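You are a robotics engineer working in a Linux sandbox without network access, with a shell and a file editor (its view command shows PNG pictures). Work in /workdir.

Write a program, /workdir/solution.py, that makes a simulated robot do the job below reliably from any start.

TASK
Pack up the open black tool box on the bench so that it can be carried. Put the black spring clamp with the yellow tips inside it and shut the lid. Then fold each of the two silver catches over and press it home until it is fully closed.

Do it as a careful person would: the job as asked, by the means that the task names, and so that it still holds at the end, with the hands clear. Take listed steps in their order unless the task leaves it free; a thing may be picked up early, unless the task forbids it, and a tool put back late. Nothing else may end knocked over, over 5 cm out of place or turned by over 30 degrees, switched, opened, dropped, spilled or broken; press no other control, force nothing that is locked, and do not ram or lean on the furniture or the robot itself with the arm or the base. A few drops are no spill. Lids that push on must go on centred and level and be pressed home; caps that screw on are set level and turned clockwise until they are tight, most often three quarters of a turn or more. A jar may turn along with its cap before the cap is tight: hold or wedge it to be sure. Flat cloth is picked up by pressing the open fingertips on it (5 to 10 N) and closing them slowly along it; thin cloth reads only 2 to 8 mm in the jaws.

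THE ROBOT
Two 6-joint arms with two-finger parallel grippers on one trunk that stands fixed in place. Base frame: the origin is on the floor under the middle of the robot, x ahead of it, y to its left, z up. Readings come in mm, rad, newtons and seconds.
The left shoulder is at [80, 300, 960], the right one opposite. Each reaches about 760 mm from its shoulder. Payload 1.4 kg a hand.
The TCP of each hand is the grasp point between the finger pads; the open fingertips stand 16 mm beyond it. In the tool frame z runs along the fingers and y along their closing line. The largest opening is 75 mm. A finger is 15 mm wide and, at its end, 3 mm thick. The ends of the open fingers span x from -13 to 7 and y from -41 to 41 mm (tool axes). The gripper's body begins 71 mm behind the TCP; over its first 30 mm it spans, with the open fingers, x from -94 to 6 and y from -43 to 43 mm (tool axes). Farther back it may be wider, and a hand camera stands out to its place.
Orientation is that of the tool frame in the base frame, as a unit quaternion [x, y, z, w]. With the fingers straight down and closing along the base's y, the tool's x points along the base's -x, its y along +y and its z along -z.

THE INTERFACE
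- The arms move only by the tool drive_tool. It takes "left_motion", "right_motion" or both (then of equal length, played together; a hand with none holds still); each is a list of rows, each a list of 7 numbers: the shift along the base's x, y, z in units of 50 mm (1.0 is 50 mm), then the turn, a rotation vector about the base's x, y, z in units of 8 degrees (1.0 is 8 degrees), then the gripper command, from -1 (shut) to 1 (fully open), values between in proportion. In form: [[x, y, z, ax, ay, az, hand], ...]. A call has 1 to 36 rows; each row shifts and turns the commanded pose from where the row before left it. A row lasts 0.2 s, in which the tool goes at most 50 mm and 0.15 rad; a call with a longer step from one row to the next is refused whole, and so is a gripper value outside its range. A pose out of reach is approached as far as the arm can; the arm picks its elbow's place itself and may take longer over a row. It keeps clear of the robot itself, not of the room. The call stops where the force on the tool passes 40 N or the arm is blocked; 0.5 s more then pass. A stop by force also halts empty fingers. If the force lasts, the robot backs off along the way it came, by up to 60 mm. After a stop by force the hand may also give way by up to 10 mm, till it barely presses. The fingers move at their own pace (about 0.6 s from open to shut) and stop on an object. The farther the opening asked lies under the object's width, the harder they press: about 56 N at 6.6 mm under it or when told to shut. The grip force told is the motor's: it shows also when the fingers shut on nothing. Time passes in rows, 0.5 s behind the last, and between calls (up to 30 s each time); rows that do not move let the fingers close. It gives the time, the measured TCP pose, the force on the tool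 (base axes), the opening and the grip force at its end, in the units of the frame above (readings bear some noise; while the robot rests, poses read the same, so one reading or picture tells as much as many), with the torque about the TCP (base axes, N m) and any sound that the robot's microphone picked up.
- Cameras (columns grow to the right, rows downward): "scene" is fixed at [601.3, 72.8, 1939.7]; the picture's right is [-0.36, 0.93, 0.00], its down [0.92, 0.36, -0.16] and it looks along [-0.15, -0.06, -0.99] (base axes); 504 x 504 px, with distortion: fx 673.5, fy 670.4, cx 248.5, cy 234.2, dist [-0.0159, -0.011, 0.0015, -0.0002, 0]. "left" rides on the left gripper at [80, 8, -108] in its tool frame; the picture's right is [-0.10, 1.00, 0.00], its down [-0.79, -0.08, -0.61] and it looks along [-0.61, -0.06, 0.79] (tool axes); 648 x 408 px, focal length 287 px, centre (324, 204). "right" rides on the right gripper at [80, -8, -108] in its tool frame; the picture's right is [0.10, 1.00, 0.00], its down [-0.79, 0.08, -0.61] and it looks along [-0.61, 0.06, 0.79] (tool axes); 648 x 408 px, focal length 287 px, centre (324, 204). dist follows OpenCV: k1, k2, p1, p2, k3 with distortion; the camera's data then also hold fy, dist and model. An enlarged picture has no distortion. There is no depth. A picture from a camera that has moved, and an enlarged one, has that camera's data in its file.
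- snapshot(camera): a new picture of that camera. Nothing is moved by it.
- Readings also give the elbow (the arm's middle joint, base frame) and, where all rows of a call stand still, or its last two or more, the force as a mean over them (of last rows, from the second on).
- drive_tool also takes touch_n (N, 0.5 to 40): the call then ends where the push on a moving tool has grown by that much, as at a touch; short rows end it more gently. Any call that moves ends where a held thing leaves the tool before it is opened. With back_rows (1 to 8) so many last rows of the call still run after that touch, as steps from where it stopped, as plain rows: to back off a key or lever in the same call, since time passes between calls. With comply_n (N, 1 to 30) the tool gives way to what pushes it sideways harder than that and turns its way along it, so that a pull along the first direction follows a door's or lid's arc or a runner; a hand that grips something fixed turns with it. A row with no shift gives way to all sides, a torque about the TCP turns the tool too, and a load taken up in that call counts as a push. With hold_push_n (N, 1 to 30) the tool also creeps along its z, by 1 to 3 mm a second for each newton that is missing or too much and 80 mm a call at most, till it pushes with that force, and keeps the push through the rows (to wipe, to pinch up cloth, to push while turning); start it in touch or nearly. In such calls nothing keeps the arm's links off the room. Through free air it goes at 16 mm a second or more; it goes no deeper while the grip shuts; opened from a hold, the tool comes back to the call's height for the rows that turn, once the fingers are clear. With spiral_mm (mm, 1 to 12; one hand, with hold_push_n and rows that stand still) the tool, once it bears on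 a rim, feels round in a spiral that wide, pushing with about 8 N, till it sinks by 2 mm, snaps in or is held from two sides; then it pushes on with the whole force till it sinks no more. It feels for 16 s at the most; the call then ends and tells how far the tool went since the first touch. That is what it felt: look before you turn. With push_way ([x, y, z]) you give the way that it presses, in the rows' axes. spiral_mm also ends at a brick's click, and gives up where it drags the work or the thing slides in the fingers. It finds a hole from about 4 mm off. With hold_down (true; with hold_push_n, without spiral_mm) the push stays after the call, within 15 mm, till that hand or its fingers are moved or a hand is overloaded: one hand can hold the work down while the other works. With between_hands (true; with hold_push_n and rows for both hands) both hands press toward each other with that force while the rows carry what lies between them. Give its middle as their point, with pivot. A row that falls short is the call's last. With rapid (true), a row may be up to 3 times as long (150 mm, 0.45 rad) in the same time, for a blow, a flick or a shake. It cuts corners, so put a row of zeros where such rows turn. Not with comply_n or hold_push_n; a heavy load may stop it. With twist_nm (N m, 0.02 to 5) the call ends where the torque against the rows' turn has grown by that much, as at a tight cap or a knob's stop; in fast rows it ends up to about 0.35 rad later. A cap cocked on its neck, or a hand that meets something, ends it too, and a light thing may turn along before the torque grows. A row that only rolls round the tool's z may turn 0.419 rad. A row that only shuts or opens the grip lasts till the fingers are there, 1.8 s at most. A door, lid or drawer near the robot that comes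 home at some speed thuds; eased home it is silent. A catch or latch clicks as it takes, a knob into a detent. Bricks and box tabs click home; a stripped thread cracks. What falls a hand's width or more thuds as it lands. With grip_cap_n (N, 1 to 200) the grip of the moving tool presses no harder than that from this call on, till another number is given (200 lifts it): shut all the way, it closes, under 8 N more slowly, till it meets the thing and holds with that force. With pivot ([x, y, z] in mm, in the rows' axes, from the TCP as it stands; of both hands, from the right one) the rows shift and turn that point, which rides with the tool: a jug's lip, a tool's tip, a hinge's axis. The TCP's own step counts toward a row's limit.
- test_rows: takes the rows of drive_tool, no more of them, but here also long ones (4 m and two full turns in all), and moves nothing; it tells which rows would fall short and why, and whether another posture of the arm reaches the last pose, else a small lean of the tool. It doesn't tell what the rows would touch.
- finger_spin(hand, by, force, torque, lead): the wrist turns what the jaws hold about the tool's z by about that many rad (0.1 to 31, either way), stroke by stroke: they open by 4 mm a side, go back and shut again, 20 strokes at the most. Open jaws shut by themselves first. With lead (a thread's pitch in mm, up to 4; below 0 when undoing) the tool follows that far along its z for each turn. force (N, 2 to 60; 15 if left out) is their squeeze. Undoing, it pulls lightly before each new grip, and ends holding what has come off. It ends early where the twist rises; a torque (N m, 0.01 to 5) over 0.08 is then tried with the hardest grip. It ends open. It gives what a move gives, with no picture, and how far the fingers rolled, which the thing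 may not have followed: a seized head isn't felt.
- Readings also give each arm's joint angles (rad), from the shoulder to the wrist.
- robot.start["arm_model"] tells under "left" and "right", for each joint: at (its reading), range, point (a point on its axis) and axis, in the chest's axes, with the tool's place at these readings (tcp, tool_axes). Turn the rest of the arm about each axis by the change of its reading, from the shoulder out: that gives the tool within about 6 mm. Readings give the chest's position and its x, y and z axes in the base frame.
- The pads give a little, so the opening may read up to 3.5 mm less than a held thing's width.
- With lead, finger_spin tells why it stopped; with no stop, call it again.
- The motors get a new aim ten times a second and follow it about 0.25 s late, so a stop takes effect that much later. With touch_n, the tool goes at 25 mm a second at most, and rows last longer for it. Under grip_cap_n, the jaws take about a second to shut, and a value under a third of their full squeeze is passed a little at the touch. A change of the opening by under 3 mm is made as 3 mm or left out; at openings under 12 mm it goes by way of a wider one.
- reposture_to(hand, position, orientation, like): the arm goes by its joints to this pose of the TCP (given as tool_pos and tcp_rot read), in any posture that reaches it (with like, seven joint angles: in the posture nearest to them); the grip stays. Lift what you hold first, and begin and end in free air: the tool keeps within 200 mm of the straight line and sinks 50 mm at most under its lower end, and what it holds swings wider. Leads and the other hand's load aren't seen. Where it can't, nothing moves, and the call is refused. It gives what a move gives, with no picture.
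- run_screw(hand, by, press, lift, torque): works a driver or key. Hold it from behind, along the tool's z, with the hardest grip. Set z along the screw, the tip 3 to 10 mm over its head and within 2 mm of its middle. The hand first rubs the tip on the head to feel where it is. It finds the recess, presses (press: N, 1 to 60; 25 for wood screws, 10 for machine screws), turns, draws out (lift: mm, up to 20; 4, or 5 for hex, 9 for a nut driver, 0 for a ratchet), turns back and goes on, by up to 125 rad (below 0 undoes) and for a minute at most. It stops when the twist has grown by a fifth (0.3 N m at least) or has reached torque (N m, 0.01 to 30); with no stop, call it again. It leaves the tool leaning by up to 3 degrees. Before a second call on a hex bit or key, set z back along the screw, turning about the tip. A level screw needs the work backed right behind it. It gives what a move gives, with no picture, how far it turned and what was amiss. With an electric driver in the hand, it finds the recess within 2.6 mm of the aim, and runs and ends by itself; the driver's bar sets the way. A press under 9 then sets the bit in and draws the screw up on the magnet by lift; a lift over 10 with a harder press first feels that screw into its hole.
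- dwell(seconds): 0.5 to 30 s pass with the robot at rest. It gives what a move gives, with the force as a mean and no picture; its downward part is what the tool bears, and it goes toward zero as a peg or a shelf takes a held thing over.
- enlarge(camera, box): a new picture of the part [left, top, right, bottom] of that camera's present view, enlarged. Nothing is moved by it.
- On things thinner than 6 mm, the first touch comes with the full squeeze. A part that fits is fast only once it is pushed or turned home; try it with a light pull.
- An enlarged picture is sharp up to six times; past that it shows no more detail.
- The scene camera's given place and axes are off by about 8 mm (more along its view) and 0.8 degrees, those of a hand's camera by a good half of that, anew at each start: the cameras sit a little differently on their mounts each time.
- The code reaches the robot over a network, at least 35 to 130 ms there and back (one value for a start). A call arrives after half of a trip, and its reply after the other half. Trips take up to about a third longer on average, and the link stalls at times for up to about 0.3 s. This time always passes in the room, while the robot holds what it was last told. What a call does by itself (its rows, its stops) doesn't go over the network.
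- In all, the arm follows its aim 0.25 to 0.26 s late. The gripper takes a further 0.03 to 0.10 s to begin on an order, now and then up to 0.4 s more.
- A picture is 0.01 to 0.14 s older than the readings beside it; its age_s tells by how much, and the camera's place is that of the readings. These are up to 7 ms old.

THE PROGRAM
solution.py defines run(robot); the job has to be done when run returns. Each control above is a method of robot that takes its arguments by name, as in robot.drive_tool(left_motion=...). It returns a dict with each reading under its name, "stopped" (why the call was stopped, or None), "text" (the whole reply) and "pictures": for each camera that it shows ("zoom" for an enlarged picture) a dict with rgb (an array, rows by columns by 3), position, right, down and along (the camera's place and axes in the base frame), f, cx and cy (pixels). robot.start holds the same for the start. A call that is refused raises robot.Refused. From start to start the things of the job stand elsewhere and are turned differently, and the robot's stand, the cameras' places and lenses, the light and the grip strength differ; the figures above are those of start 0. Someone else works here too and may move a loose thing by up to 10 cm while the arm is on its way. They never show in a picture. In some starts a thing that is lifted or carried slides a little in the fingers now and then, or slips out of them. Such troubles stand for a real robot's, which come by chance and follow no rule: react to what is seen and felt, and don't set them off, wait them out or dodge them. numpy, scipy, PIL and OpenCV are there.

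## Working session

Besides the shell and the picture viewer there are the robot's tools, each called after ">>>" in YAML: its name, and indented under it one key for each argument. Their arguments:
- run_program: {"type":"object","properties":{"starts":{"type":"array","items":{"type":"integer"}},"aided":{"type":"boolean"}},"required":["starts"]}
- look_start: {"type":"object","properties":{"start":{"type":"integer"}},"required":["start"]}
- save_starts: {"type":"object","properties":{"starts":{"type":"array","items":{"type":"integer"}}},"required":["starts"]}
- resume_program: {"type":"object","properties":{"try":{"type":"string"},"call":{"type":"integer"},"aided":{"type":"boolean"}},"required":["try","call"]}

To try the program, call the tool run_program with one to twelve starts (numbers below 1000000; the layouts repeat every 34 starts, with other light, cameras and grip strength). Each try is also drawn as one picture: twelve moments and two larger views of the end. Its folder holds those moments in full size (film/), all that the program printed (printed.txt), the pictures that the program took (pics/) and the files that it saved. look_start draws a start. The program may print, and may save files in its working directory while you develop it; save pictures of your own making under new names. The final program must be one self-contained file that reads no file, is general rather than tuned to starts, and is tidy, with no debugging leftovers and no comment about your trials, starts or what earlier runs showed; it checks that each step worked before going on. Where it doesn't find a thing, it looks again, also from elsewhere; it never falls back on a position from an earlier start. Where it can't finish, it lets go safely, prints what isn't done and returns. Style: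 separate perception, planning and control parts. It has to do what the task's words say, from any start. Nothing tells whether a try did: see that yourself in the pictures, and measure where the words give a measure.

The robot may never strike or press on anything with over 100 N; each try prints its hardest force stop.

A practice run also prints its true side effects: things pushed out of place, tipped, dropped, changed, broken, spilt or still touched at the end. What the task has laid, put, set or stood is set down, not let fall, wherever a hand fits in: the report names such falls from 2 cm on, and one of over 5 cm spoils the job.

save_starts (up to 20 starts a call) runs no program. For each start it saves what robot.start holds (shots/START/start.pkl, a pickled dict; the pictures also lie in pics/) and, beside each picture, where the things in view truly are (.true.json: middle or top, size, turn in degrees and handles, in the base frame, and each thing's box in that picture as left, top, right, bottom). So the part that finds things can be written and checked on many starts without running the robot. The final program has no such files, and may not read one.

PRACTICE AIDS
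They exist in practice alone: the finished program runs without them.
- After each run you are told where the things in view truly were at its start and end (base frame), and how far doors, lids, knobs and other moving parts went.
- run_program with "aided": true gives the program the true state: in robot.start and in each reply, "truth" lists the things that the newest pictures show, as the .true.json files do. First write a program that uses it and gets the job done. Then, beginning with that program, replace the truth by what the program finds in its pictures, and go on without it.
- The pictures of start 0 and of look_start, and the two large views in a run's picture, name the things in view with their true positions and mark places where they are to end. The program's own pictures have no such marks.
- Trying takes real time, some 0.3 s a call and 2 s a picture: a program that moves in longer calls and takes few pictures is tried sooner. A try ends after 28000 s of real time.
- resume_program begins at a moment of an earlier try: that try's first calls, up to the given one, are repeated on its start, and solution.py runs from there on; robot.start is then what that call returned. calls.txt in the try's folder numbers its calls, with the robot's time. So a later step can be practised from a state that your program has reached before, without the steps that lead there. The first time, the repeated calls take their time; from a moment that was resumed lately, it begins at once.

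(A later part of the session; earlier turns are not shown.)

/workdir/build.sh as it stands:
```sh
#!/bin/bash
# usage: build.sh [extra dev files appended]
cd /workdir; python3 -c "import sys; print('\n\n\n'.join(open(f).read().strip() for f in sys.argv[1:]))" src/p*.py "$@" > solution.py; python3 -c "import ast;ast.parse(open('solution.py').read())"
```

```bash
cd /workdir && ./build.sh && md5sum solution.py && awk 'length>120' solution.py | head && wc -l solution.py && grep -n "truth\|open(\|pickle\|dbg" solution.py | head
```

```text
ad03af0e41c55fc6d60ec1be02140a6a  solution.py
1745 solution.py
```

```bash
cd /workdir && ls && cat solution.py | sed -n 1,420p
```

```text
build.sh
dev
pics
runs
shots
solution.py
solution_clean_0955.py
src
src_bak_0300
src_bak_0410
src_bak_0540
src_bak_0730
src_bak_0920
src_bak_1040
start0
tab.py
"""Packs the tool box: clamp in, lid shut, both catches folded over and pressed home.

Lengths are in mm. The box frame has its origin on the bench under the middle of the box,
x along the box, y toward the catches and z up. The clamp frame has its origin on the bench
under the clamp's rivet and x toward the jaws.
"""
from collections import namedtuple
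from contextlib import suppress
from copy import copy
from functools import partial
from itertools import cycle

import cv2
import numpy as np
from scipy.spatial.transform import Rotation

# =============================================================================== geometry

X, Y, Z = np.eye(3)


def unit(v):
    v = np.asarray(v, float)
    return v / np.maximum(np.linalg.norm(v, axis=-1, keepdims=True), 1e-12)


def dot(a, b):
    return (a * b).sum(-1)


def turn(vector):
    """The rotation matrix of a rotation vector (rad)."""
    return Rotation.from_rotvec(vector).as_matrix()


def turn_vector(matrix):
    return Rotation.from_matrix(matrix).as_rotvec()


def grid(*axes):
    """All combinations of the given values, one in each row."""
    return np.stack([a.ravel() for a in np.meshgrid(*axes, indexing="ij")], -1).astype(float)


def resample(corners, spacing):
    """Evenly spaced points along a polyline, and its direction at each."""
    corners = np.asarray(corners, float)
    ends = np.r_[0, np.cumsum(np.linalg.norm(np.diff(corners[:, :3], axis=0), axis=1))]
    count = max(1, round(ends[-1] / spacing))
    at = (np.arange(count) + 0.5) * ends[-1] / count
    points = np.stack([np.interp(at, ends, column) for column in corners.T], -1)
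    return points, unit(np.diff(corners[:, :3], axis=0))[np.searchsorted(ends, at) - 1]


class Pose:
    """A position and an orientation, or an array of them."""

    def __init__(self, position=(0, 0, 0), axes=np.eye(3)):
        self.p = np.asarray(position, float)
        self.R = np.asarray(axes, float)

    @staticmethod
    def flat(x, y, z, yaw):
        return Pose((x, y, z), turn(yaw * Z))

    @property
    def yaw(self):
        return np.arctan2(self.R[..., 1, 0], self.R[..., 0, 0])

    def at(self, point):
        """One local point, in outer coordinates."""
        return self.p + (self.R @ np.asarray(point, float)[..., None])[..., 0]

    def place(self, points):
        """A list of local points, in outer coordinates."""
        return self.p[..., None, :] + np.asarray(points, float) @ np.swapaxes(self.R, -1, -2)

    def local(self, points):
        """Outer points, in local coordinates."""
        return (points - self.p) @ self.R

    def __matmul__(self, inner):
        return Pose(self.at(inner.p), self.R @ inner.R)

    def __getitem__(self, index):
        return Pose(self.p[index], np.broadcast_to(self.R, self.p.shape + (3,))[index])

    def inverse(self):
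        back = np.swapaxes(self.R, -1, -2)
        return Pose(-(back @ self.p[..., None])[..., 0], back)

    def shifted(self, shift):
        return Pose(self.p + shift, self.R)

    def nudged(self, change):
        """Shifted by change[:3] and turned on the spot by change[3:], both in outer axes."""
        return Pose(self.p + change[..., :3], turn(change[..., 3:]) @ self.R)

    def change_to(self, other):
        return np.r_[other.p - self.p, turn_vector(other.R @ self.R.T)]

    def distance_to(self, other, radius):
        """How far at most the points within a radius go on the way to another pose."""
        change = self.change_to(other)
        return np.linalg.norm(change[:3]) + radius * np.linalg.norm(change[3:])


# ================================================================================= shapes

BENCH_HEIGHT = 860.0
WORK_MIDDLE = np.array([560.0, 0.0, BENCH_HEIGHT])  # of the part of the bench that both arms reach
BOX_HALF_LENGTH, BOX_HALF_WIDTH, BOX_HEIGHT, BOX_FLOOR = 196.0, 100.5, 121.5, 6.0
BOX_TAPER, BOX_WALL = 5.7, 4.0
LID_HINGE, LID_OPEN = (0.0, -106.0, 124.0), 105.0
LID_HALF_LENGTH, LID_DEPTH, LID_HEIGHT = 199.0, 207.0, 54.0
LID_HANDLE = (-85.0, 90.0, 50.0), (85.0, 120.0, 82.0)
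CATCH_PLACES, CATCH_HINGE, CATCH_OPEN = (-112.0, 112.0), (107.0, 91.0), 100.0
CATCH_HALF_WIDTH, CATCH_LENGTH, CATCH_FACE = 16.6, 62.0, 7.0
CATCH_PLATE, CATCH_FOLDED = (-4.0, 58.0), 6.0
FULL_OPENING = 75.0
FINGERTIP = np.array([0.0, 0.0, 16.0])

# A finger's sections: tool z, lowest tool x and thickness. Its other edge runs straight along FINGER_EDGE.
FINGER = np.array([(16, -5, 2.1), (8, -12.2, 3.6), (0, -18.7, 5.1), (-11, -25.5, 7), (-28, -36.6, 14.1),
                   (-42, -60, 20), (-52, -96, 21), (-66, -96, 21)])
FINGER_EDGE = 6.4

# Middle lines of one half of the clamp: x, y, z and radius.
CLAMP_ARM = np.array([(-70, 35, 12, 6), (-40, 28.5, 12, 7), (-15, 22, 12, 7), (5, 20, 12, 6.5), (33, 19.5, 12, 6.5),
                      (50, 14, 12, 6.5)])
CLAMP_SLEEVE = np.array([(-83, 40.3, 12, 7), (-38, 36.1, 12, 7)])
CLAMP_JAWS = np.array([(49, 0, 12, 8.5), (68, 0, 12, 8.5)])
CLAMP_CORNERS = np.array([(-85, 47, 12), (-85, -47, 12), (69, 0, 12)])
CLAMP_LEVEL = 12.0
MIRROR = np.array([1, -1, 1, 1])


def lid_pose(box, angle):
    """The lid's frame: origin on the hinge, y toward its front edge, z out of its top."""
    return box @ Pose(LID_HINGE, turn(np.radians(angle) * X))


def catch_pose(box, place, angle):
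    """A catch's frame: origin on its hinge, z along the plate, y out of the face that is pressed."""
    return box @ Pose((place, *CATCH_HINGE), turn(-np.radians(angle) * X))


def finger_points(opening):
    """Points on the outer faces of both fingers, in the tool frame."""
    return np.array([(x, side * (opening / 2 + thickness), z)
                     for side in (-1, 1) for z, low, thickness in FINGER
                     for x in np.linspace(low, FINGER_EDGE, int((FINGER_EDGE - low) / 18) + 2)])


def clamp_balls():
    """The clamp as balls (x, y, z, radius) in its own frame."""
    lines = (CLAMP_ARM, CLAMP_ARM * MIRROR, CLAMP_SLEEVE, CLAMP_SLEEVE * MIRROR, CLAMP_JAWS)
    return np.vstack([resample(line, 9)[0] for line in lines] + [(0, y, CLAMP_LEVEL, 10) for y in (-6, 6)])


# ============================================================================= perception

SHADE, YELLOW, BLUE = 0, 1, 2
MODEL_GRAIN = 0.5  # mm
CHANCE_SUPPORT = 0.42  # the share of its edges that a wrongly placed model may find


class View:
    """A picture with its camera. Its maps are low on dark things, low on yellow things and high on white things."""

    def __init__(self, picture, pose=None):
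        axes = np.column_stack([picture["right"], picture["down"], picture["along"]])
        self.pose = pose or Pose(picture["position"], Rotation.from_matrix(axes).as_matrix())
        self.focus = np.array([picture["f"], picture.get("fy", picture["f"])])
        self.centre = np.array([picture["cx"], picture["cy"]]) - 0.5
        self.distortion = picture.get("dist")
        rgb = cv2.GaussianBlur(np.asarray(picture["rgb"], np.float32), (0, 0), 0.8)
        red, green, blue = cv2.split(rgb)
        yellow = (np.minimum(red, green) - blue - 0.7 * np.abs(red - green)) / (np.maximum(red, green) + 60)
        self.maps = np.dstack([1.4 * np.log(rgb.mean(2) + 50), -4 * yellow, np.log(blue + 30)])
        self.usable = np.ones(red.shape, np.uint8)

    def project(self, points, pose=None):
        """Pixel places of points; those behind the camera land far outside the picture."""
        seen = (pose or self.pose).local(points)
        flat = seen[..., :2] / np.maximum(seen[..., 2:], 1.0)
        if self.distortion is not None:
            k1, k2, p1, p2, k3 = self.distortion
            x, y = np.moveaxis(np.clip(flat, -1, 1), -1, 0)
            r = x * x + y * y
            bend = k1 * r + k2 * r ** 2 + k3 * r ** 3
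            flat = flat + np.stack([x * bend + 2 * p1 * x * y + p2 * (r + 2 * x * x),
                                    y * bend + 2 * p2 * x * y + p1 * (r + 2 * y * y)], -1)
        return np.clip(self.centre + self.focus * flat, -2e4, 2e4)

    def hide(self, points):
        """Leaves the part of the picture that these points enclose out of all fits."""
        ahead = points[self.pose.local(points)[:, 2] > 10]
        if len(ahead) > 2:
            outline = cv2.convexHull(self.project(ahead).astype(np.int32))
            cv2.fillConvexPoly(self.usable, outline, 0)
            cv2.polylines(self.usable, [outline], True, 0, 14)

    def hide_balls(self, balls, margin):
        for ball, pixel, seen in zip(balls, self.project(balls[:, :3]), self.pose.local(balls[:, :3])):
            if seen[2] > ball[3] + margin:
                radius = self.focus[0] * (ball[3] + margin) * np.linalg.norm(seen) / seen[2] ** 2
                cv2.circle(self.usable, (int(pixel[0]), int(pixel[1])), int(min(radius, 2000)), 0, -1)

    def shows(self, pixels):
        height, width = self.usable.shape
        u, v = np.moveaxis(np.round(pixels).astype(int), -1, 0)
        inside = (u > 2) & (v > 2) & (u < width - 3) & (v < height - 3)
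        return inside & (self.usable[v.clip(0, height - 1), u.clip(0, width - 1)] > 0)


def sample(image, pixels):
    """Values of an image at a two-dimensional array of pixel places."""
    return cv2.remap(image, pixels.astype(np.float32), None, cv2.INTER_LINEAR, borderMode=cv2.BORDER_REPLICATE)


class Edges:
    """Points on edges of a thing. Toward `outward` the edge's map rises; if not `signed`, it may also fall."""

    def __init__(self, points, tangents, outward, channel=SHADE, signed=True):
        self.points, self.tangents = points, tangents
        self.outward = np.broadcast_to(outward, points.shape)
        self.channel = np.broadcast_to(channel, len(points))
        self.signed = np.broadcast_to(signed, len(points))

    def columns(self):
        return self.points, self.tangents, self.outward, self.channel, self.signed

    def __getitem__(self, index):
        return Edges(*(column[index] for column in self.columns()))

    @staticmethod
    def join(parts):
        return Edges(*map(np.concatenate, zip(*(part.columns() for part in parts))))

    def placed(self, pose):
        return Edges(pose.place(self.points), self.tangents @ pose.R.T, self.outward @ pose.R.T,
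                     self.channel, self.signed)

    def normals(self, view, camera):
        """Steps outward across the edges in the picture: of a pixel, or of more where a model is not that fine."""
        pixels = view.project(self.points, camera)
        across = unit(view.project(self.points + self.tangents, camera) - pixels)[:, ::-1] * [1, -1]
        side = dot(across, view.project(self.points + self.outward, camera) - pixels)
        size = np.maximum(MODEL_GRAIN * view.focus[0] / np.maximum(camera.local(self.points)[:, 2], 30), 1)
        return across * np.where(side < 0, -size, size)[:, None]


class Fit:
    """How a model lies on a picture: its parameters, and what share of its visible edges is found.

    Each edge point counts by the length that it stands for in the picture.
    """

    def __init__(self, x, found=(), lengths=()):
        self.x, self.count = x, len(found)
        self.support = np.average(found, weights=lengths) if self.count else 0.0
        self.merit = (self.support - CHANCE_SUPPORT) * np.sum(lengths)


def edge_offsets(view, edges, pixels, normals, reach):
    """For each edge point, how far across it the best matching edge lies, and how strong that is (0 to 1)."""
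    steps = np.arange(-reach - 2, reach + 3.0)
    places = pixels[:, None] + steps[:, None] * normals[:, None]
    profiles = sample(view.maps, places)[np.arange(len(pixels)), :, edges.channel]
    slope = (profiles[:, 2:] - profiles[:, :-2]) / 2
    slope = np.where(edges.signed[:, None], slope, np.maximum(slope, -0.7 * slope))
    before, here, after = slope[:, :-2], slope[:, 1:-1], slope[:, 2:]
    strength = np.clip(here / 0.12, 0, None) * (here >= before) * (here > after) * view.shows(places[:, 2:-2])
    best = np.argmax(np.sqrt(strength) * np.exp(-(steps[2:-2] / (reach + 1)) ** 2), axis=1)
    pick = np.arange(len(pixels)), best
    between = 0.5 * (before - after)[pick] / np.minimum((before - 2 * here + after)[pick], -1e-6)
    return steps[2:-2][best] + between.clip(-1, 1), np.minimum(strength[pick], 1)


def refine(view, edges_for, camera_for, spread, x, reaches):
    """Moves the parameters x until the model's edges lie on the picture's; `spread` is their prior."""
    fit = Fit(x)
    for reach in reaches:
        camera = camera_for(x)
        edges = edges_for(camera)
        edges = edges[view.shows(view.project(edges.points, camera))]
        if len(edges.points) < 12:
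            return Fit(x)
        pixels, normals = view.project(edges.points, camera), edges.normals(view, camera)
        offsets, strength = edge_offsets(view, edges, pixels, normals, reach)
        slopes = np.stack([dot(view.project(edges.points, camera_for(x + step)) - pixels, normals)
                           for step in np.diag(spread / 100)], -1) * 100 / dot(normals, normals)[:, None]
        apart = np.linalg.norm(np.diff(pixels, axis=0), axis=1).clip(0.1, 12) / 4
        lengths = np.minimum(np.r_[apart, np.inf], np.r_[np.inf, apart])
        step = np.zeros(len(x))
        for width in (reach, reach / 2, reach / 4):
            misses = (offsets - slopes @ step) / max(width, 0.8)
            weights = 0.25 * np.sqrt(lengths) * strength / (1 + misses ** 2) ** 2
            information = slopes.T @ (slopes * weights[:, None]) + np.eye(len(x))
            step = np.linalg.solve(information, slopes.T @ (weights * offsets) - x / spread)
        x = x + step * spread
        fit = Fit(x, np.minimum(2 * strength, 1) * np.exp(-((offsets - slopes @ step) / 2) ** 2), lengths)
    return fit


def fit_model(view, edges_for, camera_for, spread, guesses=None, tries=5):
    """Lays a model on a picture. camera_for(x) gives the camera in the model's frame for parameters x."""
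    spread = np.asarray(spread, float)
    if guesses is None:
        guesses = np.random.default_rng(0).normal(size=(3000, len(spread))) * spread
    camera = camera_for(0 * spread)
    edges = edges_for(camera)
    edges = edges[view.shows(view.project(edges.points, camera))]
    starts = [0 * spread]
    if len(edges.points) >= 12:
        edges = edges[::max(1, len(edges.points) // 120)]
        blurred = cv2.GaussianBlur(view.maps, (0, 0), 4.0)
        across = 5 * edges.normals(view, camera)
        cameras = camera_for(guesses)
        pixels = view.project(edges.points, Pose(cameras.p[:, None], cameras.R))
        rise = sample(blurred, pixels + across) - sample(blurred, pixels - across)
        rise = rise[:, np.arange(len(across)), edges.channel] * view.shows(pixels)
        rise = np.where(edges.signed, rise, np.maximum(rise, -0.5 * rise))
        starts += list(guesses[np.argsort(-np.tanh(rise / 0.5).mean(1))[:tries]])
    fits = [refine(view, edges_for, camera_for, spread, x, (12, 8, 5, 3, 3)) for x in starts]
    return max(fits, key=lambda fit: fit.merit - np.sum((fit.x / spread) ** 2))


def finger_edges(opening):
    """The outline of both fingers as the hand camera sees it, in the tool frame."""
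    parts = []
    for side in (-1, 1):
        inner = side * opening / 2
        back = [(FINGER_EDGE, inner + side * thickness, z) for z, _, thickness in FINGER[:6]]
        slant = [(FINGER_EDGE, inner, FINGERTIP[2])] + [(low, inner, z) for z, low, _ in FINGER[:5]]
        tip = [slant[0], back[0]]
        for line, outward, spacing in ((tip, Z, 0.7), (slant, -side * Y, 2.5), (back, side * Y, 2.0)):
            parts.append(Edges(*resample(line, spacing), outward))
    return Edges.join(parts)


def rounded_ring(half_x, low_y, high_y, radius, z):
    """Points round a level rectangle with round corners."""
    corners = ((half_x - radius, high_y - radius), (radius - half_x, high_y - radius),
               (radius - half_x, low_y + radius), (half_x - radius, low_y + radius))
    ring = [(x + radius * np.cos(a), y + radius * np.sin(a), z)
            for quarter, (x, y) in enumerate(corners) for a in np.pi / 2 * (quarter + np.linspace(0, 1, 4))]
    return np.vstack([ring, resample(ring + ring[:1], 25)[0]])


def plate_edges(x, half_width, y, low, high, sides=(0, 1, 2, 3), signed=True):
    """The rim of a bright upright plate that faces along y; its sides count from the lower one."""
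    corners = np.array([(x - half_width, y, low), (x + half_width, y, low), (x + half_width, y, high),
                        (x - half_width, y, high), (x - half_width, y, low)])
    lines = (resample(corners[side:side + 2], 4) for side in sides)
    return Edges.join([Edges(points, tangents, np.cross(tangents, Y), SHADE, signed) for points, tangents in lines])


def rounded_block(centre, half_sizes, radius, yaw=0.0):
    """Points on the round corners of a level block."""
    ways = unit(grid([0, 1, 2], [0, 1, 2], [0, 1, 2])[1:])
    corners = grid([-1, 1], [-1, 1], [-1, 1])[:, None] * (np.subtract(half_sizes, radius) + radius * ways)
    return Pose.flat(*centre, yaw).place(corners.reshape(-1, 3))


def outline_edges(view, solids, camera, spacing, channel):
    """The common outline of convex solids, each given by points on it."""
    outlines = []
    for solid in solids:
        solid = solid[camera.local(solid)[:, 2] > 15]
        if len(solid) > 2:
            pixels = view.project(solid, camera).astype(np.float32)
            order = cv2.convexHull(pixels, returnPoints=False)[:, 0]
            outlines.append((solid[np.r_[order, order[0]]], pixels[order]))
    parts = []
    for corners, own in outlines:
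        points, tangents = resample(corners, spacing)
        outward = unit(np.cross(tangents, points - camera.p))
        outward *= np.sign(dot(outward, points - corners.mean(0)))[:, None]
        others = [polygon for _, polygon in outlines if polygon is not own]
        beside = view.project(points[:, None] + outward[:, None] * [[0.5], [8]], camera).tolist()
        free = [all(cv2.pointPolygonTest(polygon, pixel, False) < 0 for polygon in others for pixel in pair)
                for pair in beside]
        parts.append(Edges(points, tangents, outward, channel)[np.array(free)])
    return parts


def box_solids(lid):
    """Points on the box's body and on its lid, in the box frame."""
    body = [rounded_ring(BOX_HALF_LENGTH - inset, inset - BOX_HALF_WIDTH, BOX_HALF_WIDTH - inset, 5, z)
            for inset, z in ((BOX_TAPER, 0), (0, BOX_HEIGHT))]
    cover = [rounded_ring(LID_HALF_LENGTH - inset, 2 + inset, LID_DEPTH - inset, 11, z)
             for inset, z in ((0, 3), (3.2, LID_HEIGHT - 5.4), (8.6, LID_HEIGHT))]
    return np.vstack(body), lid_pose(Pose(), lid).place(np.vstack(cover))


def box_edges(view, lid, catches):
    """A function that gives the edges which the box shows to a camera, in the box frame."""
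    solids, cover = box_solids(lid), lid_pose(Pose(), lid)

    def edges_for(camera):
        parts = outline_edges(view, solids, camera, 8, SHADE)
        for part in parts:
            part.signed = cover.local(part.points)[:, 2] < (LID_HEIGHT / 2 if lid < 45 else np.inf)
        for place, angle in zip(CATCH_PLACES, catches):
            if cover.local(camera.p)[1] > LID_DEPTH + 30 and angle > 45:
                low, sides = (-12.5, (0, 1, 2, 3)) if lid > 6 else (2, (1, 2, 3))
                parts.append(plate_edges(place, 19.7, LID_DEPTH + 4.3, low, 22.4, sides).placed(cover))
            if camera.p[1] > BOX_HALF_WIDTH + 80 and angle > 45:
                parts.append(plate_edges(place, 23, CATCH_HINGE[0], 96, 125, (1, 2, 3) if lid > 6 else (1, 3)))
            if camera.p[1] > BOX_HALF_WIDTH:
                plate = plate_edges(0, CATCH_HALF_WIDTH, CATCH_FACE, 6, CATCH_PLATE[1], (1, 3), signed=False)
                parts.append(plate.placed(catch_pose(Pose(), place, angle)))
        return Edges.join(parts)

    return edges_for


def clamp_edges(view):
```

>>> run_program:
  starts: [212,213,214,215,216,217,218,219,220,221,222,223]
  aided: false

```text
start 212: the program ran to its end; ended at 240 s after 120 calls; force stops 0; side effects: none; picture: runs/043_start212/film.png
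truly, at the start (base frame, mm): spring clamp middle [555.0, 140.0, 872.0], turned -24.0 degrees; tool box middle [520.0, -35.0, 921.0], turned 180.0 degrees; tool box lid middle [520.0, -209.0, 1079.0], turned to 105.0 degrees (shut 0.0, open 105.0); tool box left catch middle [632.0, 105.0, 939.0], turned to 100.0 degrees (shut 0.0, open 100.0); tool box right catch middle [408.0, 105.0, 939.0], turned to 100.0 degrees (shut 0.0, open 100.0); a tuning peg middle [433.0, -365.0, 939.0], turned to -0.0 degrees (shut -180.0, open 180.0); low e tuning peg middle [433.0, -415.0, 939.0], turned to -180.0 degrees (shut -180.0, open 180.0); microfibre cloth middle [365.0, -507.0, 863.0], its own corners [[437.0, -587.0, 863.0], [444.0, -440.0, 866.0], [297.0, -430.0, 866.0], [290.0, -577.0, 864.0]], 100% lying open; g tuning peg middle [547.0, -315.0, 939.0], turned to 0.0 degrees (shut -180.0, open 180.0); b tuning peg middle [547.0, -365.0, 939.0], turned to -90.0 degrees (shut -180.0, open 180.0); top e tuning peg middle [547.0, -415.0, 939.0], turned to 0.0 degrees (shut -180.0, open 180.0); marker pen middle [680.0, 150.0, 869.0], turned 90.0 degrees; cork neck rest middle [490.0, -580.0, 893.0], turned 90.0 degrees
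truly, at the end (base frame, mm): tool box middle [529.0, -32.0, 922.0], turned 180.0 degrees; tool box lid middle [529.0, -28.0, 1026.0], turned to -0.0 degrees (shut 0.0, open 105.0); tool box left catch middle [642.0, 80.0, 986.0], turned to 0.0 degrees (shut 0.0, open 100.0); tool box right catch middle [418.0, 81.0, 986.0], turned to 0.0 degrees (shut 0.0, open 100.0); d tuning peg middle [433.0, -315.0, 939.0], turned to 90.0 degrees (shut -180.0, open 180.0); a tuning peg middle [433.0, -365.0, 939.0], turned to -0.0 degrees (shut -180.0, open 180.0); low e tuning peg middle [433.0, -415.0, 939.0], turned to -180.0 degrees (shut -180.0, open 180.0); g tuning peg middle [547.0, -315.0, 939.0], turned to 0.0 degrees (shut -180.0, open 180.0); b tuning peg middle [547.0, -365.0, 939.0], turned to -90.0 degrees (shut -180.0, open 180.0); top e tuning peg middle [547.0, -415.0, 939.0], turned to 0.0 degrees (shut -180.0, open 180.0); microfibre cloth middle [365.0, -507.0, 863.0], its own corners [[437.0, -587.0, 863.0], [444.0, -440.0, 866.0], [297.0, -430.0, 866.0], [290.0, -577.0, 864.0]], 100% lying open; marker pen middle [680.0, 145.0, 869.0], turned 90.0 degrees
truly, parts that move: tool box lid turns from 0 (shut) to 105 (open) degrees: 105 at the start, -0 to 105 on the way, -0 at the end; tool box left catch turns from 0 (shut) to 100 (open) degrees: 100 at the start, -0 to 100 on the way, 0 at the end; tool box right catch turns from 0 (shut) to 100 (open) degrees: 100 at the start, -0 to 100 on the way, 0 at the end; a tuning peg turns from -180 (shut) to 180 (open) degrees: -0 at the start, -0 to -0 on the way, -0 at the end; low e tuning peg turns from -180 (shut) to 180 (open) degrees: -180 at the start, -180 to -180 on the way, -180 at the end; g tuning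 peg turns from -180 (shut) to 180 (open) degrees: 0 at the start, 0 to 0 on the way, 0 at the end; b tuning peg turns from -180 (shut) to 180 (open) degrees: -90 at the start, -90 to -90 on the way, -90 at the end; top e tuning peg turns from -180 (shut) to 180 (open) degrees: 0 at the start, 0 to 0 on the way, 0 at the end

start 213: the program ran to its end; ended at 224 s after 111 calls; force stops 0; side effects: none; picture: runs/043_start213/film.png
truly, at the start (base frame, mm): spring clamp middle [591.0, 222.0, 872.0], turned 124.0 degrees; tool box middle [570.0, 15.0, 921.0], turned 180.0 degrees; tool box lid middle [570.0, -159.0, 1079.0], turned to 105.0 degrees (shut 0.0, open 105.0); tool box left catch middle [682.0, 155.0, 939.0], turned to 100.0 degrees (shut 0.0, open 100.0); tool box right catch middle [458.0, 155.0, 939.0], turned to 100.0 degrees (shut 0.0, open 100.0); a tuning peg middle [483.0, -315.0, 939.0], turned to -0.0 degrees (shut -180.0, open 180.0); d tuning peg middle [483.0, -265.0, 939.0], turned to 90.0 degrees (shut -180.0, open 180.0); microfibre cloth middle [415.0, -457.0, 863.0], its own corners [[487.0, -537.0, 863.0], [494.0, -390.0, 866.0], [347.0, -380.0, 866.0], [340.0, -527.0, 864.0]], 100% lying open; low e tuning peg middle [483.0, -365.0, 939.0], turned to -180.0 degrees (shut -180.0, open 180.0); b tuning peg middle [597.0, -315.0, 939.0], turned to -90.0 degrees (shut -180.0, open 180.0); g tuning peg middle [597.0, -265.0, 939.0], turned to 0.0 degrees (shut -180.0, open 180.0); top e tuning peg middle [597.0, -365.0, 939.0], turned to 0.0 degrees (shut -180.0, open 180.0); cork neck rest middle [540.0, -530.0, 893.0], turned 90.0 degrees; marker pen middle [730.0, 200.0, 869.0], turned 90.0 degrees
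truly, at the end (base frame, mm): tool box middle [580.0, 17.0, 921.0], turned -180.0 degrees; tool box lid middle [580.0, 20.0, 1026.0], turned to -0.0 degrees (shut 0.0, open 105.0); tool box left catch middle [692.0, 130.0, 986.0], turned to 0.0 degrees (shut 0.0, open 100.0); tool box right catch middle [468.0, 129.0, 986.0], turned to 0.0 degrees (shut 0.0, open 100.0); d tuning peg middle [483.0, -265.0, 939.0], turned to 90.0 degrees (shut -180.0, open 180.0); a tuning peg middle [483.0, -315.0, 939.0], turned to -0.0 degrees (shut -180.0, open 180.0); low e tuning peg middle [483.0, -365.0, 939.0], turned to -180.0 degrees (shut -180.0, open 180.0); g tuning peg middle [597.0, -265.0, 939.0], turned to 0.0 degrees (shut -180.0, open 180.0); marker pen middle [730.0, 200.0, 869.0], turned 90.0 degrees; b tuning peg middle [597.0, -315.0, 939.0], turned to -90.0 degrees (shut -180.0, open 180.0)
truly, parts that move: tool box lid turns from 0 (shut) to 105 (open) degrees: 105 at the start, -0 to 105 on the way, -0 at the end; tool box left catch turns from 0 (shut) to 100 (open) degrees: 100 at the start, -0 to 100 on the way, 0 at the end; tool box right catch turns from 0 (shut) to 100 (open) degrees: 100 at the start, 0 to 100 on the way, 0 at the end; a tuning peg turns from -180 (shut) to 180 (open) degrees: -0 at the start, -0 to -0 on the way, -0 at the end; d tuning peg turns from -180 (shut) to 180 (open) degrees: 90 at the start, 90 to 90 on the way, 90 at the end; low e tuning peg turns from -180 (shut) to 180 (open) degrees: -180 at the start, -180 to -180 on the way, -180 at the end; b tuning peg turns from -180 (shut) to 180 (open) degrees: -90 at the start, -90 to -90 on the way, -90 at the end; g tuning peg turns from -180 (shut) to 180 (open) degrees: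 0 at the start, 0 to 0 on the way, 0 at the end

start 214: the program ran to its end; ended at 254 s after 119 calls; force stops 0; side effects: none; picture: runs/043_start214/film.png
truly, at the start (base frame, mm): spring clamp middle [628.0, 196.0, 872.0], turned 0.0 degrees; tool box middle [570.0, -35.0, 921.0], turned 180.0 degrees; tool box lid middle [570.0, -209.0, 1079.0], turned to 105.0 degrees (shut 0.0, open 105.0); tool box left catch middle [682.0, 105.0, 939.0], turned to 100.0 degrees (shut 0.0, open 100.0); tool box right catch middle [458.0, 105.0, 939.0], turned to 100.0 degrees (shut 0.0, open 100.0); a tuning peg middle [483.0, -365.0, 939.0], turned to -0.0 degrees (shut -180.0, open 180.0); microfibre cloth middle [415.0, -507.0, 863.0], its own corners [[487.0, -587.0, 863.0], [494.0, -440.0, 866.0], [347.0, -430.0, 866.0], [340.0, -577.0, 864.0]], 100% lying open; b tuning peg middle [597.0, -365.0, 939.0], turned to -90.0 degrees (shut -180.0, open 180.0); top e tuning peg middle [597.0, -415.0, 939.0], turned to 0.0 degrees (shut -180.0, open 180.0); marker pen middle [730.0, 150.0, 869.0], turned 90.0 degrees; cork neck rest middle [540.0, -580.0, 893.0], turned 90.0 degrees
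truly, at the end (base frame, mm): tool box middle [580.0, -35.0, 921.0], turned 179.0 degrees; tool box lid middle [580.0, -32.0, 1026.0], turned to -0.0 degrees (shut 0.0, open 105.0); tool box left catch middle [694.0, 75.0, 986.0], turned to 0.0 degrees (shut 0.0, open 100.0); tool box right catch middle [470.0, 80.0, 986.0], turned to 0.0 degrees (shut 0.0, open 100.0); d tuning peg middle [483.0, -315.0, 939.0], turned to 90.0 degrees (shut -180.0, open 180.0); a tuning peg middle [483.0, -365.0, 939.0], turned to -0.0 degrees (shut -180.0, open 180.0); low e tuning peg middle [483.0, -415.0, 939.0], turned to -180.0 degrees (shut -180.0, open 180.0); marker pen middle [730.0, 150.0, 869.0], turned 90.0 degrees; g tuning peg middle [597.0, -315.0, 939.0], turned to 0.0 degrees (shut -180.0, open 180.0); b tuning peg middle [597.0, -365.0, 939.0], turned to -90.0 degrees (shut -180.0, open 180.0)
truly, parts that move: tool box lid turns from 0 (shut) to 105 (open) degrees: 105 at the start, -0 to 105 on the way, -0 at the end; tool box left catch turns from 0 (shut) to 100 (open) degrees: 100 at the start, -0 to 100 on the way, 0 at the end; tool box right catch turns from 0 (shut) to 100 (open) degrees: 100 at the start, 0 to 100 on the way, 0 at the end; a tuning peg turns from -180 (shut) to 180 (open) degrees: -0 at the start, -0 to -0 on the way, -0 at the end; b tuning peg turns from -180 (shut) to 180 (open) degrees: -90 at the start, -90 to -90 on the way, -90 at the end; top e tuning peg turns from -180 (shut) to 180 (open) degrees: 0 at the start, 0 to 0 on the way, 0 at the end; g tuning peg turns from -180 (shut) to 180 (open) degrees: 0 at the start, 0 to 0 on the way, 0 at the end; d tuning peg turns from -180 (shut) to 180 (open) degrees: 90 at the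 start, 90 to 90 on the way, 90 at the end

start 215: the program ran to its end; ended at 285 s after 139 calls; force stops 0; side effects: none; picture: runs/043_start215/film.png
truly, at the start (base frame, mm): spring clamp middle [626.0, 164.0, 872.0], turned -8.0 degrees; tool box middle [570.0, -35.0, 921.0], turned 180.0 degrees; tool box lid middle [570.0, -209.0, 1079.0], turned to 105.0 degrees (shut 0.0, open 105.0); tool box left catch middle [682.0, 105.0, 939.0], turned to 100.0 degrees (shut 0.0, open 100.0); tool box right catch middle [458.0, 105.0, 939.0], turned to 100.0 degrees (shut 0.0, open 100.0); d tuning peg middle [483.0, -315.0, 939.0], turned to 90.0 degrees (shut -180.0, open 180.0); a tuning peg middle [483.0, -365.0, 939.0], turned to -0.0 degrees (shut -180.0, open 180.0); low e tuning peg middle [483.0, -415.0, 939.0], turned to -180.0 degrees (shut -180.0, open 180.0); microfibre cloth middle [415.0, -507.0, 863.0], its own corners [[487.0, -587.0, 863.0], [494.0, -440.0, 866.0], [347.0, -430.0, 866.0], [340.0, -577.0, 864.0]], 100% lying open; g tuning peg middle [597.0, -315.0, 939.0], turned to 0.0 degrees (shut -180.0, open 180.0); b tuning peg middle [597.0, -365.0, 939.0], turned to -90.0 degrees (shut -180.0, open 180.0); top e tuning peg middle [597.0, -415.0, 939.0], turned to 0.0 degrees (shut -180.0, open 180.0); cork neck rest middle [540.0, -580.0, 893.0], turned 90.0 degrees; marker pen middle [730.0, 150.0, 869.0], turned 90.0 degrees
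truly, at the end (base frame, mm): tool box middle [578.0, -17.0, 922.0], turned -179.0 degrees; tool box lid middle [578.0, -13.0, 1026.0], turned to -0.0 degrees (shut 0.0, open 105.0); tool box left catch middle [688.0, 98.0, 986.0], turned to 0.0 degrees (shut 0.0, open 100.0); tool box right catch middle [464.0, 93.0, 986.0], turned to 0.0 degrees (shut 0.0, open 100.0); d tuning peg middle [483.0, -315.0, 939.0], turned to 90.0 degrees (shut -180.0, open 180.0); a tuning peg middle [483.0, -365.0, 939.0], turned to -0.0 degrees (shut -180.0, open 180.0); low e tuning peg middle [483.0, -415.0, 939.0], turned to -180.0 degrees (shut -180.0, open 180.0); marker pen middle [730.0, 153.0, 869.0], turned 90.0 degrees; g tuning peg middle [597.0, -315.0, 939.0], turned to 0.0 degrees (shut -180.0, open 180.0); b tuning peg middle [597.0, -365.0, 939.0], turned to -90.0 degrees (shut -180.0, open 180.0)
truly, parts that move: tool box lid turns from 0 (shut) to 105 (open) degrees: 105 at the start, 0 to 105 on the way, -0 at the end; tool box left catch turns from 0 (shut) to 100 (open) degrees: 100 at the start, -0 to 100 on the way, 0 at the end; tool box right catch turns from 0 (shut) to 100 (open) degrees: 100 at the start, -0 to 100 on the way, 0 at the end; d tuning peg turns from -180 (shut) to 180 (open) degrees: 90 at the start, 90 to 90 on the way, 90 at the end; a tuning peg turns from -180 (shut) to 180 (open) degrees: -0 at the start, -0 to -0 on the way, -0 at the end; low e tuning peg turns from -180 (shut) to 180 (open) degrees: -180 at the start, -180 to -180 on the way, -180 at the end; g tuning peg turns from -180 (shut) to 180 (open) degrees: 0 at the start, 0 to 0 on the way, 0 at the end; b tuning peg turns from -180 (shut) to 180 (open) degrees: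 -90 at the start, -90 to -90 on the way, -90 at the end

start 216: the program ran to its end; ended at 217 s after 107 calls; force stops 0; side effects: none; picture: runs/043_start216/film.png
truly, at the start (base frame, mm): spring clamp middle [497.0, 183.0, 872.0], turned 137.0 degrees; tool box middle [520.0, -35.0, 921.0], turned 180.0 degrees; tool box lid middle [520.0, -209.0, 1079.0], turned to 105.0 degrees (shut 0.0, open 105.0); tool box left catch middle [632.0, 105.0, 939.0], turned to 100.0 degrees (shut 0.0, open 100.0); tool box right catch middle [408.0, 105.0, 939.0], turned to 100.0 degrees (shut 0.0, open 100.0); a tuning peg middle [433.0, -365.0, 939.0], turned to -0.0 degrees (shut -180.0, open 180.0); low e tuning peg middle [433.0, -415.0, 939.0], turned to -180.0 degrees (shut -180.0, open 180.0); microfibre cloth middle [365.0, -507.0, 863.0], its own corners [[437.0, -587.0, 863.0], [444.0, -440.0, 866.0], [297.0, -430.0, 866.0], [290.0, -577.0, 864.0]], 100% lying open; g tuning peg middle [547.0, -315.0, 939.0], turned to 0.0 degrees (shut -180.0, open 180.0); b tuning peg middle [547.0, -365.0, 939.0], turned to -90.0 degrees (shut -180.0, open 180.0); top e tuning peg middle [547.0, -415.0, 939.0], turned to 0.0 degrees (shut -180.0, open 180.0); marker pen middle [680.0, 150.0, 869.0], turned 90.0 degrees; cork neck rest middle [490.0, -580.0, 893.0], turned 90.0 degrees
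truly, at the end (base frame, mm): tool box middle [528.0, -32.0, 922.0], turned 179.0 degrees; tool box lid middle [528.0, -28.0, 1026.0], turned to -0.0 degrees (shut 0.0, open 105.0); tool box left catch middle [642.0, 80.0, 986.0], turned to 0.0 degrees (shut 0.0, open 100.0); tool box right catch middle [418.0, 82.0, 986.0], turned to 0.0 degrees (shut 0.0, open 100.0); d tuning peg middle [433.0, -315.0, 939.0], turned to 90.0 degrees (shut -180.0, open 180.0); a tuning peg middle [433.0, -365.0, 939.0], turned to -0.0 degrees (shut -180.0, open 180.0); low e tuning peg middle [433.0, -415.0, 939.0], turned to -180.0 degrees (shut -180.0, open 180.0); g tuning peg middle [547.0, -315.0, 939.0], turned to 0.0 degrees (shut -180.0, open 180.0); marker pen middle [680.0, 142.0, 869.0], turned 90.0 degrees; b tuning peg middle [547.0, -365.0, 939.0], turned to -90.0 degrees (shut -180.0, open 180.0); top e tuning peg middle [547.0, -415.0, 939.0], turned to 0.0 degrees (shut -180.0, open 180.0); microfibre cloth middle [365.0, -507.0, 863.0], its own corners [[437.0, -587.0, 863.0], [444.0, -440.0, 866.0], [297.0, -430.0, 866.0], [290.0, -577.0, 864.0]], 100% lying open
truly, parts that move: tool box lid turns from 0 (shut) to 105 (open) degrees: 105 at the start, -0 to 105 on the way, -0 at the end; tool box left catch turns from 0 (shut) to 100 (open) degrees: 100 at the start, -0 to 100 on the way, 0 at the end; tool box right catch turns from 0 (shut) to 100 (open) degrees: 100 at the start, 0 to 100 on the way, 0 at the end; a tuning peg turns from -180 (shut) to 180 (open) degrees: -0 at the start, -0 to -0 on the way, -0 at the end; low e tuning peg turns from -180 (shut) to 180 (open) degrees: -180 at the start, -180 to -180 on the way, -180 at the end; g tuning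 peg turns from -180 (shut) to 180 (open) degrees: 0 at the start, 0 to 0 on the way, 0 at the end; b tuning peg turns from -180 (shut) to 180 (open) degrees: -90 at the start, -90 to -90 on the way, -90 at the end; top e tuning peg turns from -180 (shut) to 180 (open) degrees: 0 at the start, 0 to 0 on the way, 0 at the end

start 217: the program ran to its end; ended at 236 s after 122 calls; force stops 0; side effects: none; picture: runs/043_start217/film.png
truly, at the start (base frame, mm): spring clamp middle [611.0, 239.0, 872.0], turned -64.0 degrees; tool box middle [620.0, 15.0, 921.0], turned 180.0 degrees; tool box lid middle [620.0, -159.0, 1079.0], turned to 105.0 degrees (shut 0.0, open 105.0); tool box left catch middle [732.0, 155.0, 939.0], turned to 100.0 degrees (shut 0.0, open 100.0); tool box right catch middle [508.0, 155.0, 939.0], turned to 100.0 degrees (shut 0.0, open 100.0); a tuning peg middle [533.0, -315.0, 939.0], turned to -0.0 degrees (shut -180.0, open 180.0); microfibre cloth middle [465.0, -457.0, 863.0], its own corners [[537.0, -537.0, 863.0], [544.0, -390.0, 866.0], [397.0, -380.0, 866.0], [390.0, -527.0, 864.0]], 100% lying open; b tuning peg middle [647.0, -315.0, 939.0], turned to -90.0 degrees (shut -180.0, open 180.0); top e tuning peg middle [647.0, -365.0, 939.0], turned to 0.0 degrees (shut -180.0, open 180.0); cork neck rest middle [590.0, -530.0, 893.0], turned 90.0 degrees; marker pen middle [780.0, 200.0, 869.0], turned 90.0 degrees
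truly, at the end (base frame, mm): tool box middle [631.0, 16.0, 921.0], turned 180.0 degrees; tool box lid middle [631.0, 20.0, 1026.0], turned to -0.0 degrees (shut 0.0, open 105.0); tool box left catch middle [744.0, 128.0, 986.0], turned to 0.0 degrees (shut 0.0, open 100.0); tool box right catch middle [520.0, 130.0, 986.0], turned to 0.0 degrees (shut 0.0, open 100.0); d tuning peg middle [533.0, -265.0, 939.0], turned to 90.0 degrees (shut -180.0, open 180.0); a tuning peg middle [533.0, -315.0, 939.0], turned to -0.0 degrees (shut -180.0, open 180.0); low e tuning peg middle [533.0, -365.0, 939.0], turned to -180.0 degrees (shut -180.0, open 180.0); marker pen middle [780.0, 200.0, 869.0], turned 90.0 degrees; g tuning peg middle [647.0, -265.0, 939.0], turned to 0.0 degrees (shut -180.0, open 180.0); b tuning peg middle [647.0, -315.0, 939.0], turned to -90.0 degrees (shut -180.0, open 180.0)
truly, parts that move: tool box lid turns from 0 (shut) to 105 (open) degrees: 105 at the start, -0 to 105 on the way, -0 at the end; tool box left catch turns from 0 (shut) to 100 (open) degrees: 100 at the start, -0 to 100 on the way, 0 at the end; tool box right catch turns from 0 (shut) to 100 (open) degrees: 100 at the start, -0 to 100 on the way, 0 at the end; a tuning peg turns from -180 (shut) to 180 (open) degrees: -0 at the start, -0 to -0 on the way, -0 at the end; b tuning peg turns from -180 (shut) to 180 (open) degrees: -90 at the start, -90 to -90 on the way, -90 at the end; top e tuning peg turns from -180 (shut) to 180 (open) degrees: 0 at the start, 0 to 0 on the way, 0 at the end; low e tuning peg turns from -180 (shut) to 180 (open) degrees: -180 at the start, -180 to -180 on the way, -180 at the end; label printer lid turns from 0 (shut) to 95 (open)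 degrees: -0 at the start, -0 to -0 on the way, -0 at the end

start 218: the program ran to its end; ended at 237 s after 122 calls; force stops 0; side effects: none; picture: runs/043_start218/film.png
truly, at the start (base frame, mm): spring clamp middle [590.0, 146.0, 872.0], turned 11.0 degrees; tool box middle [620.0, -35.0, 921.0], turned 180.0 degrees; tool box lid middle [620.0, -209.0, 1079.0], turned to 105.0 degrees (shut 0.0, open 105.0); tool box left catch middle [732.0, 105.0, 939.0], turned to 100.0 degrees (shut 0.0, open 100.0); tool box right catch middle [508.0, 105.0, 939.0], turned to 100.0 degrees (shut 0.0, open 100.0); d tuning peg middle [533.0, -315.0, 939.0], turned to 90.0 degrees (shut -180.0, open 180.0); a tuning peg middle [533.0, -365.0, 939.0], turned to -0.0 degrees (shut -180.0, open 180.0); low e tuning peg middle [533.0, -415.0, 939.0], turned to -180.0 degrees (shut -180.0, open 180.0); microfibre cloth middle [465.0, -507.0, 863.0], its own corners [[537.0, -587.0, 863.0], [544.0, -440.0, 866.0], [397.0, -430.0, 866.0], [390.0, -577.0, 864.0]], 100% lying open; g tuning peg middle [647.0, -315.0, 939.0], turned to 0.0 degrees (shut -180.0, open 180.0); b tuning peg middle [647.0, -365.0, 939.0], turned to -90.0 degrees (shut -180.0, open 180.0); top e tuning peg middle [647.0, -415.0, 939.0], turned to 0.0 degrees (shut -180.0, open 180.0); cork neck rest middle [590.0, -580.0, 893.0], turned 90.0 degrees; marker pen middle [780.0, 150.0, 869.0], turned 90.0 degrees
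truly, at the end (base frame, mm): tool box middle [632.0, -33.0, 922.0], turned 179.0 degrees; tool box lid middle [632.0, -29.0, 1026.0], turned to -0.0 degrees (shut 0.0, open 105.0); tool box left catch middle [745.0, 79.0, 986.0], turned to 0.0 degrees (shut 0.0, open 100.0); tool box right catch middle [521.0, 81.0, 986.0], turned to 0.0 degrees (shut 0.0, open 100.0); d tuning peg middle [533.0, -315.0, 939.0], turned to 90.0 degrees (shut -180.0, open 180.0); a tuning peg middle [533.0, -365.0, 939.0], turned to -0.0 degrees (shut -180.0, open 180.0); marker pen middle [780.0, 150.0, 869.0], turned 90.0 degrees; low e tuning peg middle [533.0, -415.0, 939.0], turned to -180.0 degrees (shut -180.0, open 180.0); g tuning peg middle [647.0, -315.0, 939.0], turned to 0.0 degrees (shut -180.0, open 180.0)
truly, parts that move: tool box lid turns from 0 (shut) to 105 (open) degrees: 105 at the start, -0 to 105 on the way, -0 at the end; tool box left catch turns from 0 (shut) to 100 (open) degrees: 100 at the start, -0 to 100 on the way, 0 at the end; tool box right catch turns from 0 (shut) to 100 (open) degrees: 100 at the start, -0 to 100 on the way, 0 at the end; d tuning peg turns from -180 (shut) to 180 (open) degrees: 90 at the start, 90 to 90 on the way, 90 at the end; a tuning peg turns from -180 (shut) to 180 (open) degrees: -0 at the start, -0 to -0 on the way, -0 at the end; low e tuning peg turns from -180 (shut) to 180 (open) degrees: -180 at the start, -180 to -180 on the way, -180 at the end; g tuning peg turns from -180 (shut) to 180 (open) degrees: 0 at the start, 0 to 0 on the way, 0 at the end; b tuning peg turns from -180 (shut) to 180 (open) degrees: -90 at the start, -90 to -90 on the way, -90 at the end

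start 219: the program ran to its end; ended at 221 s after 112 calls; force stops 0; side effects: none; picture: runs/043_start219/film.png
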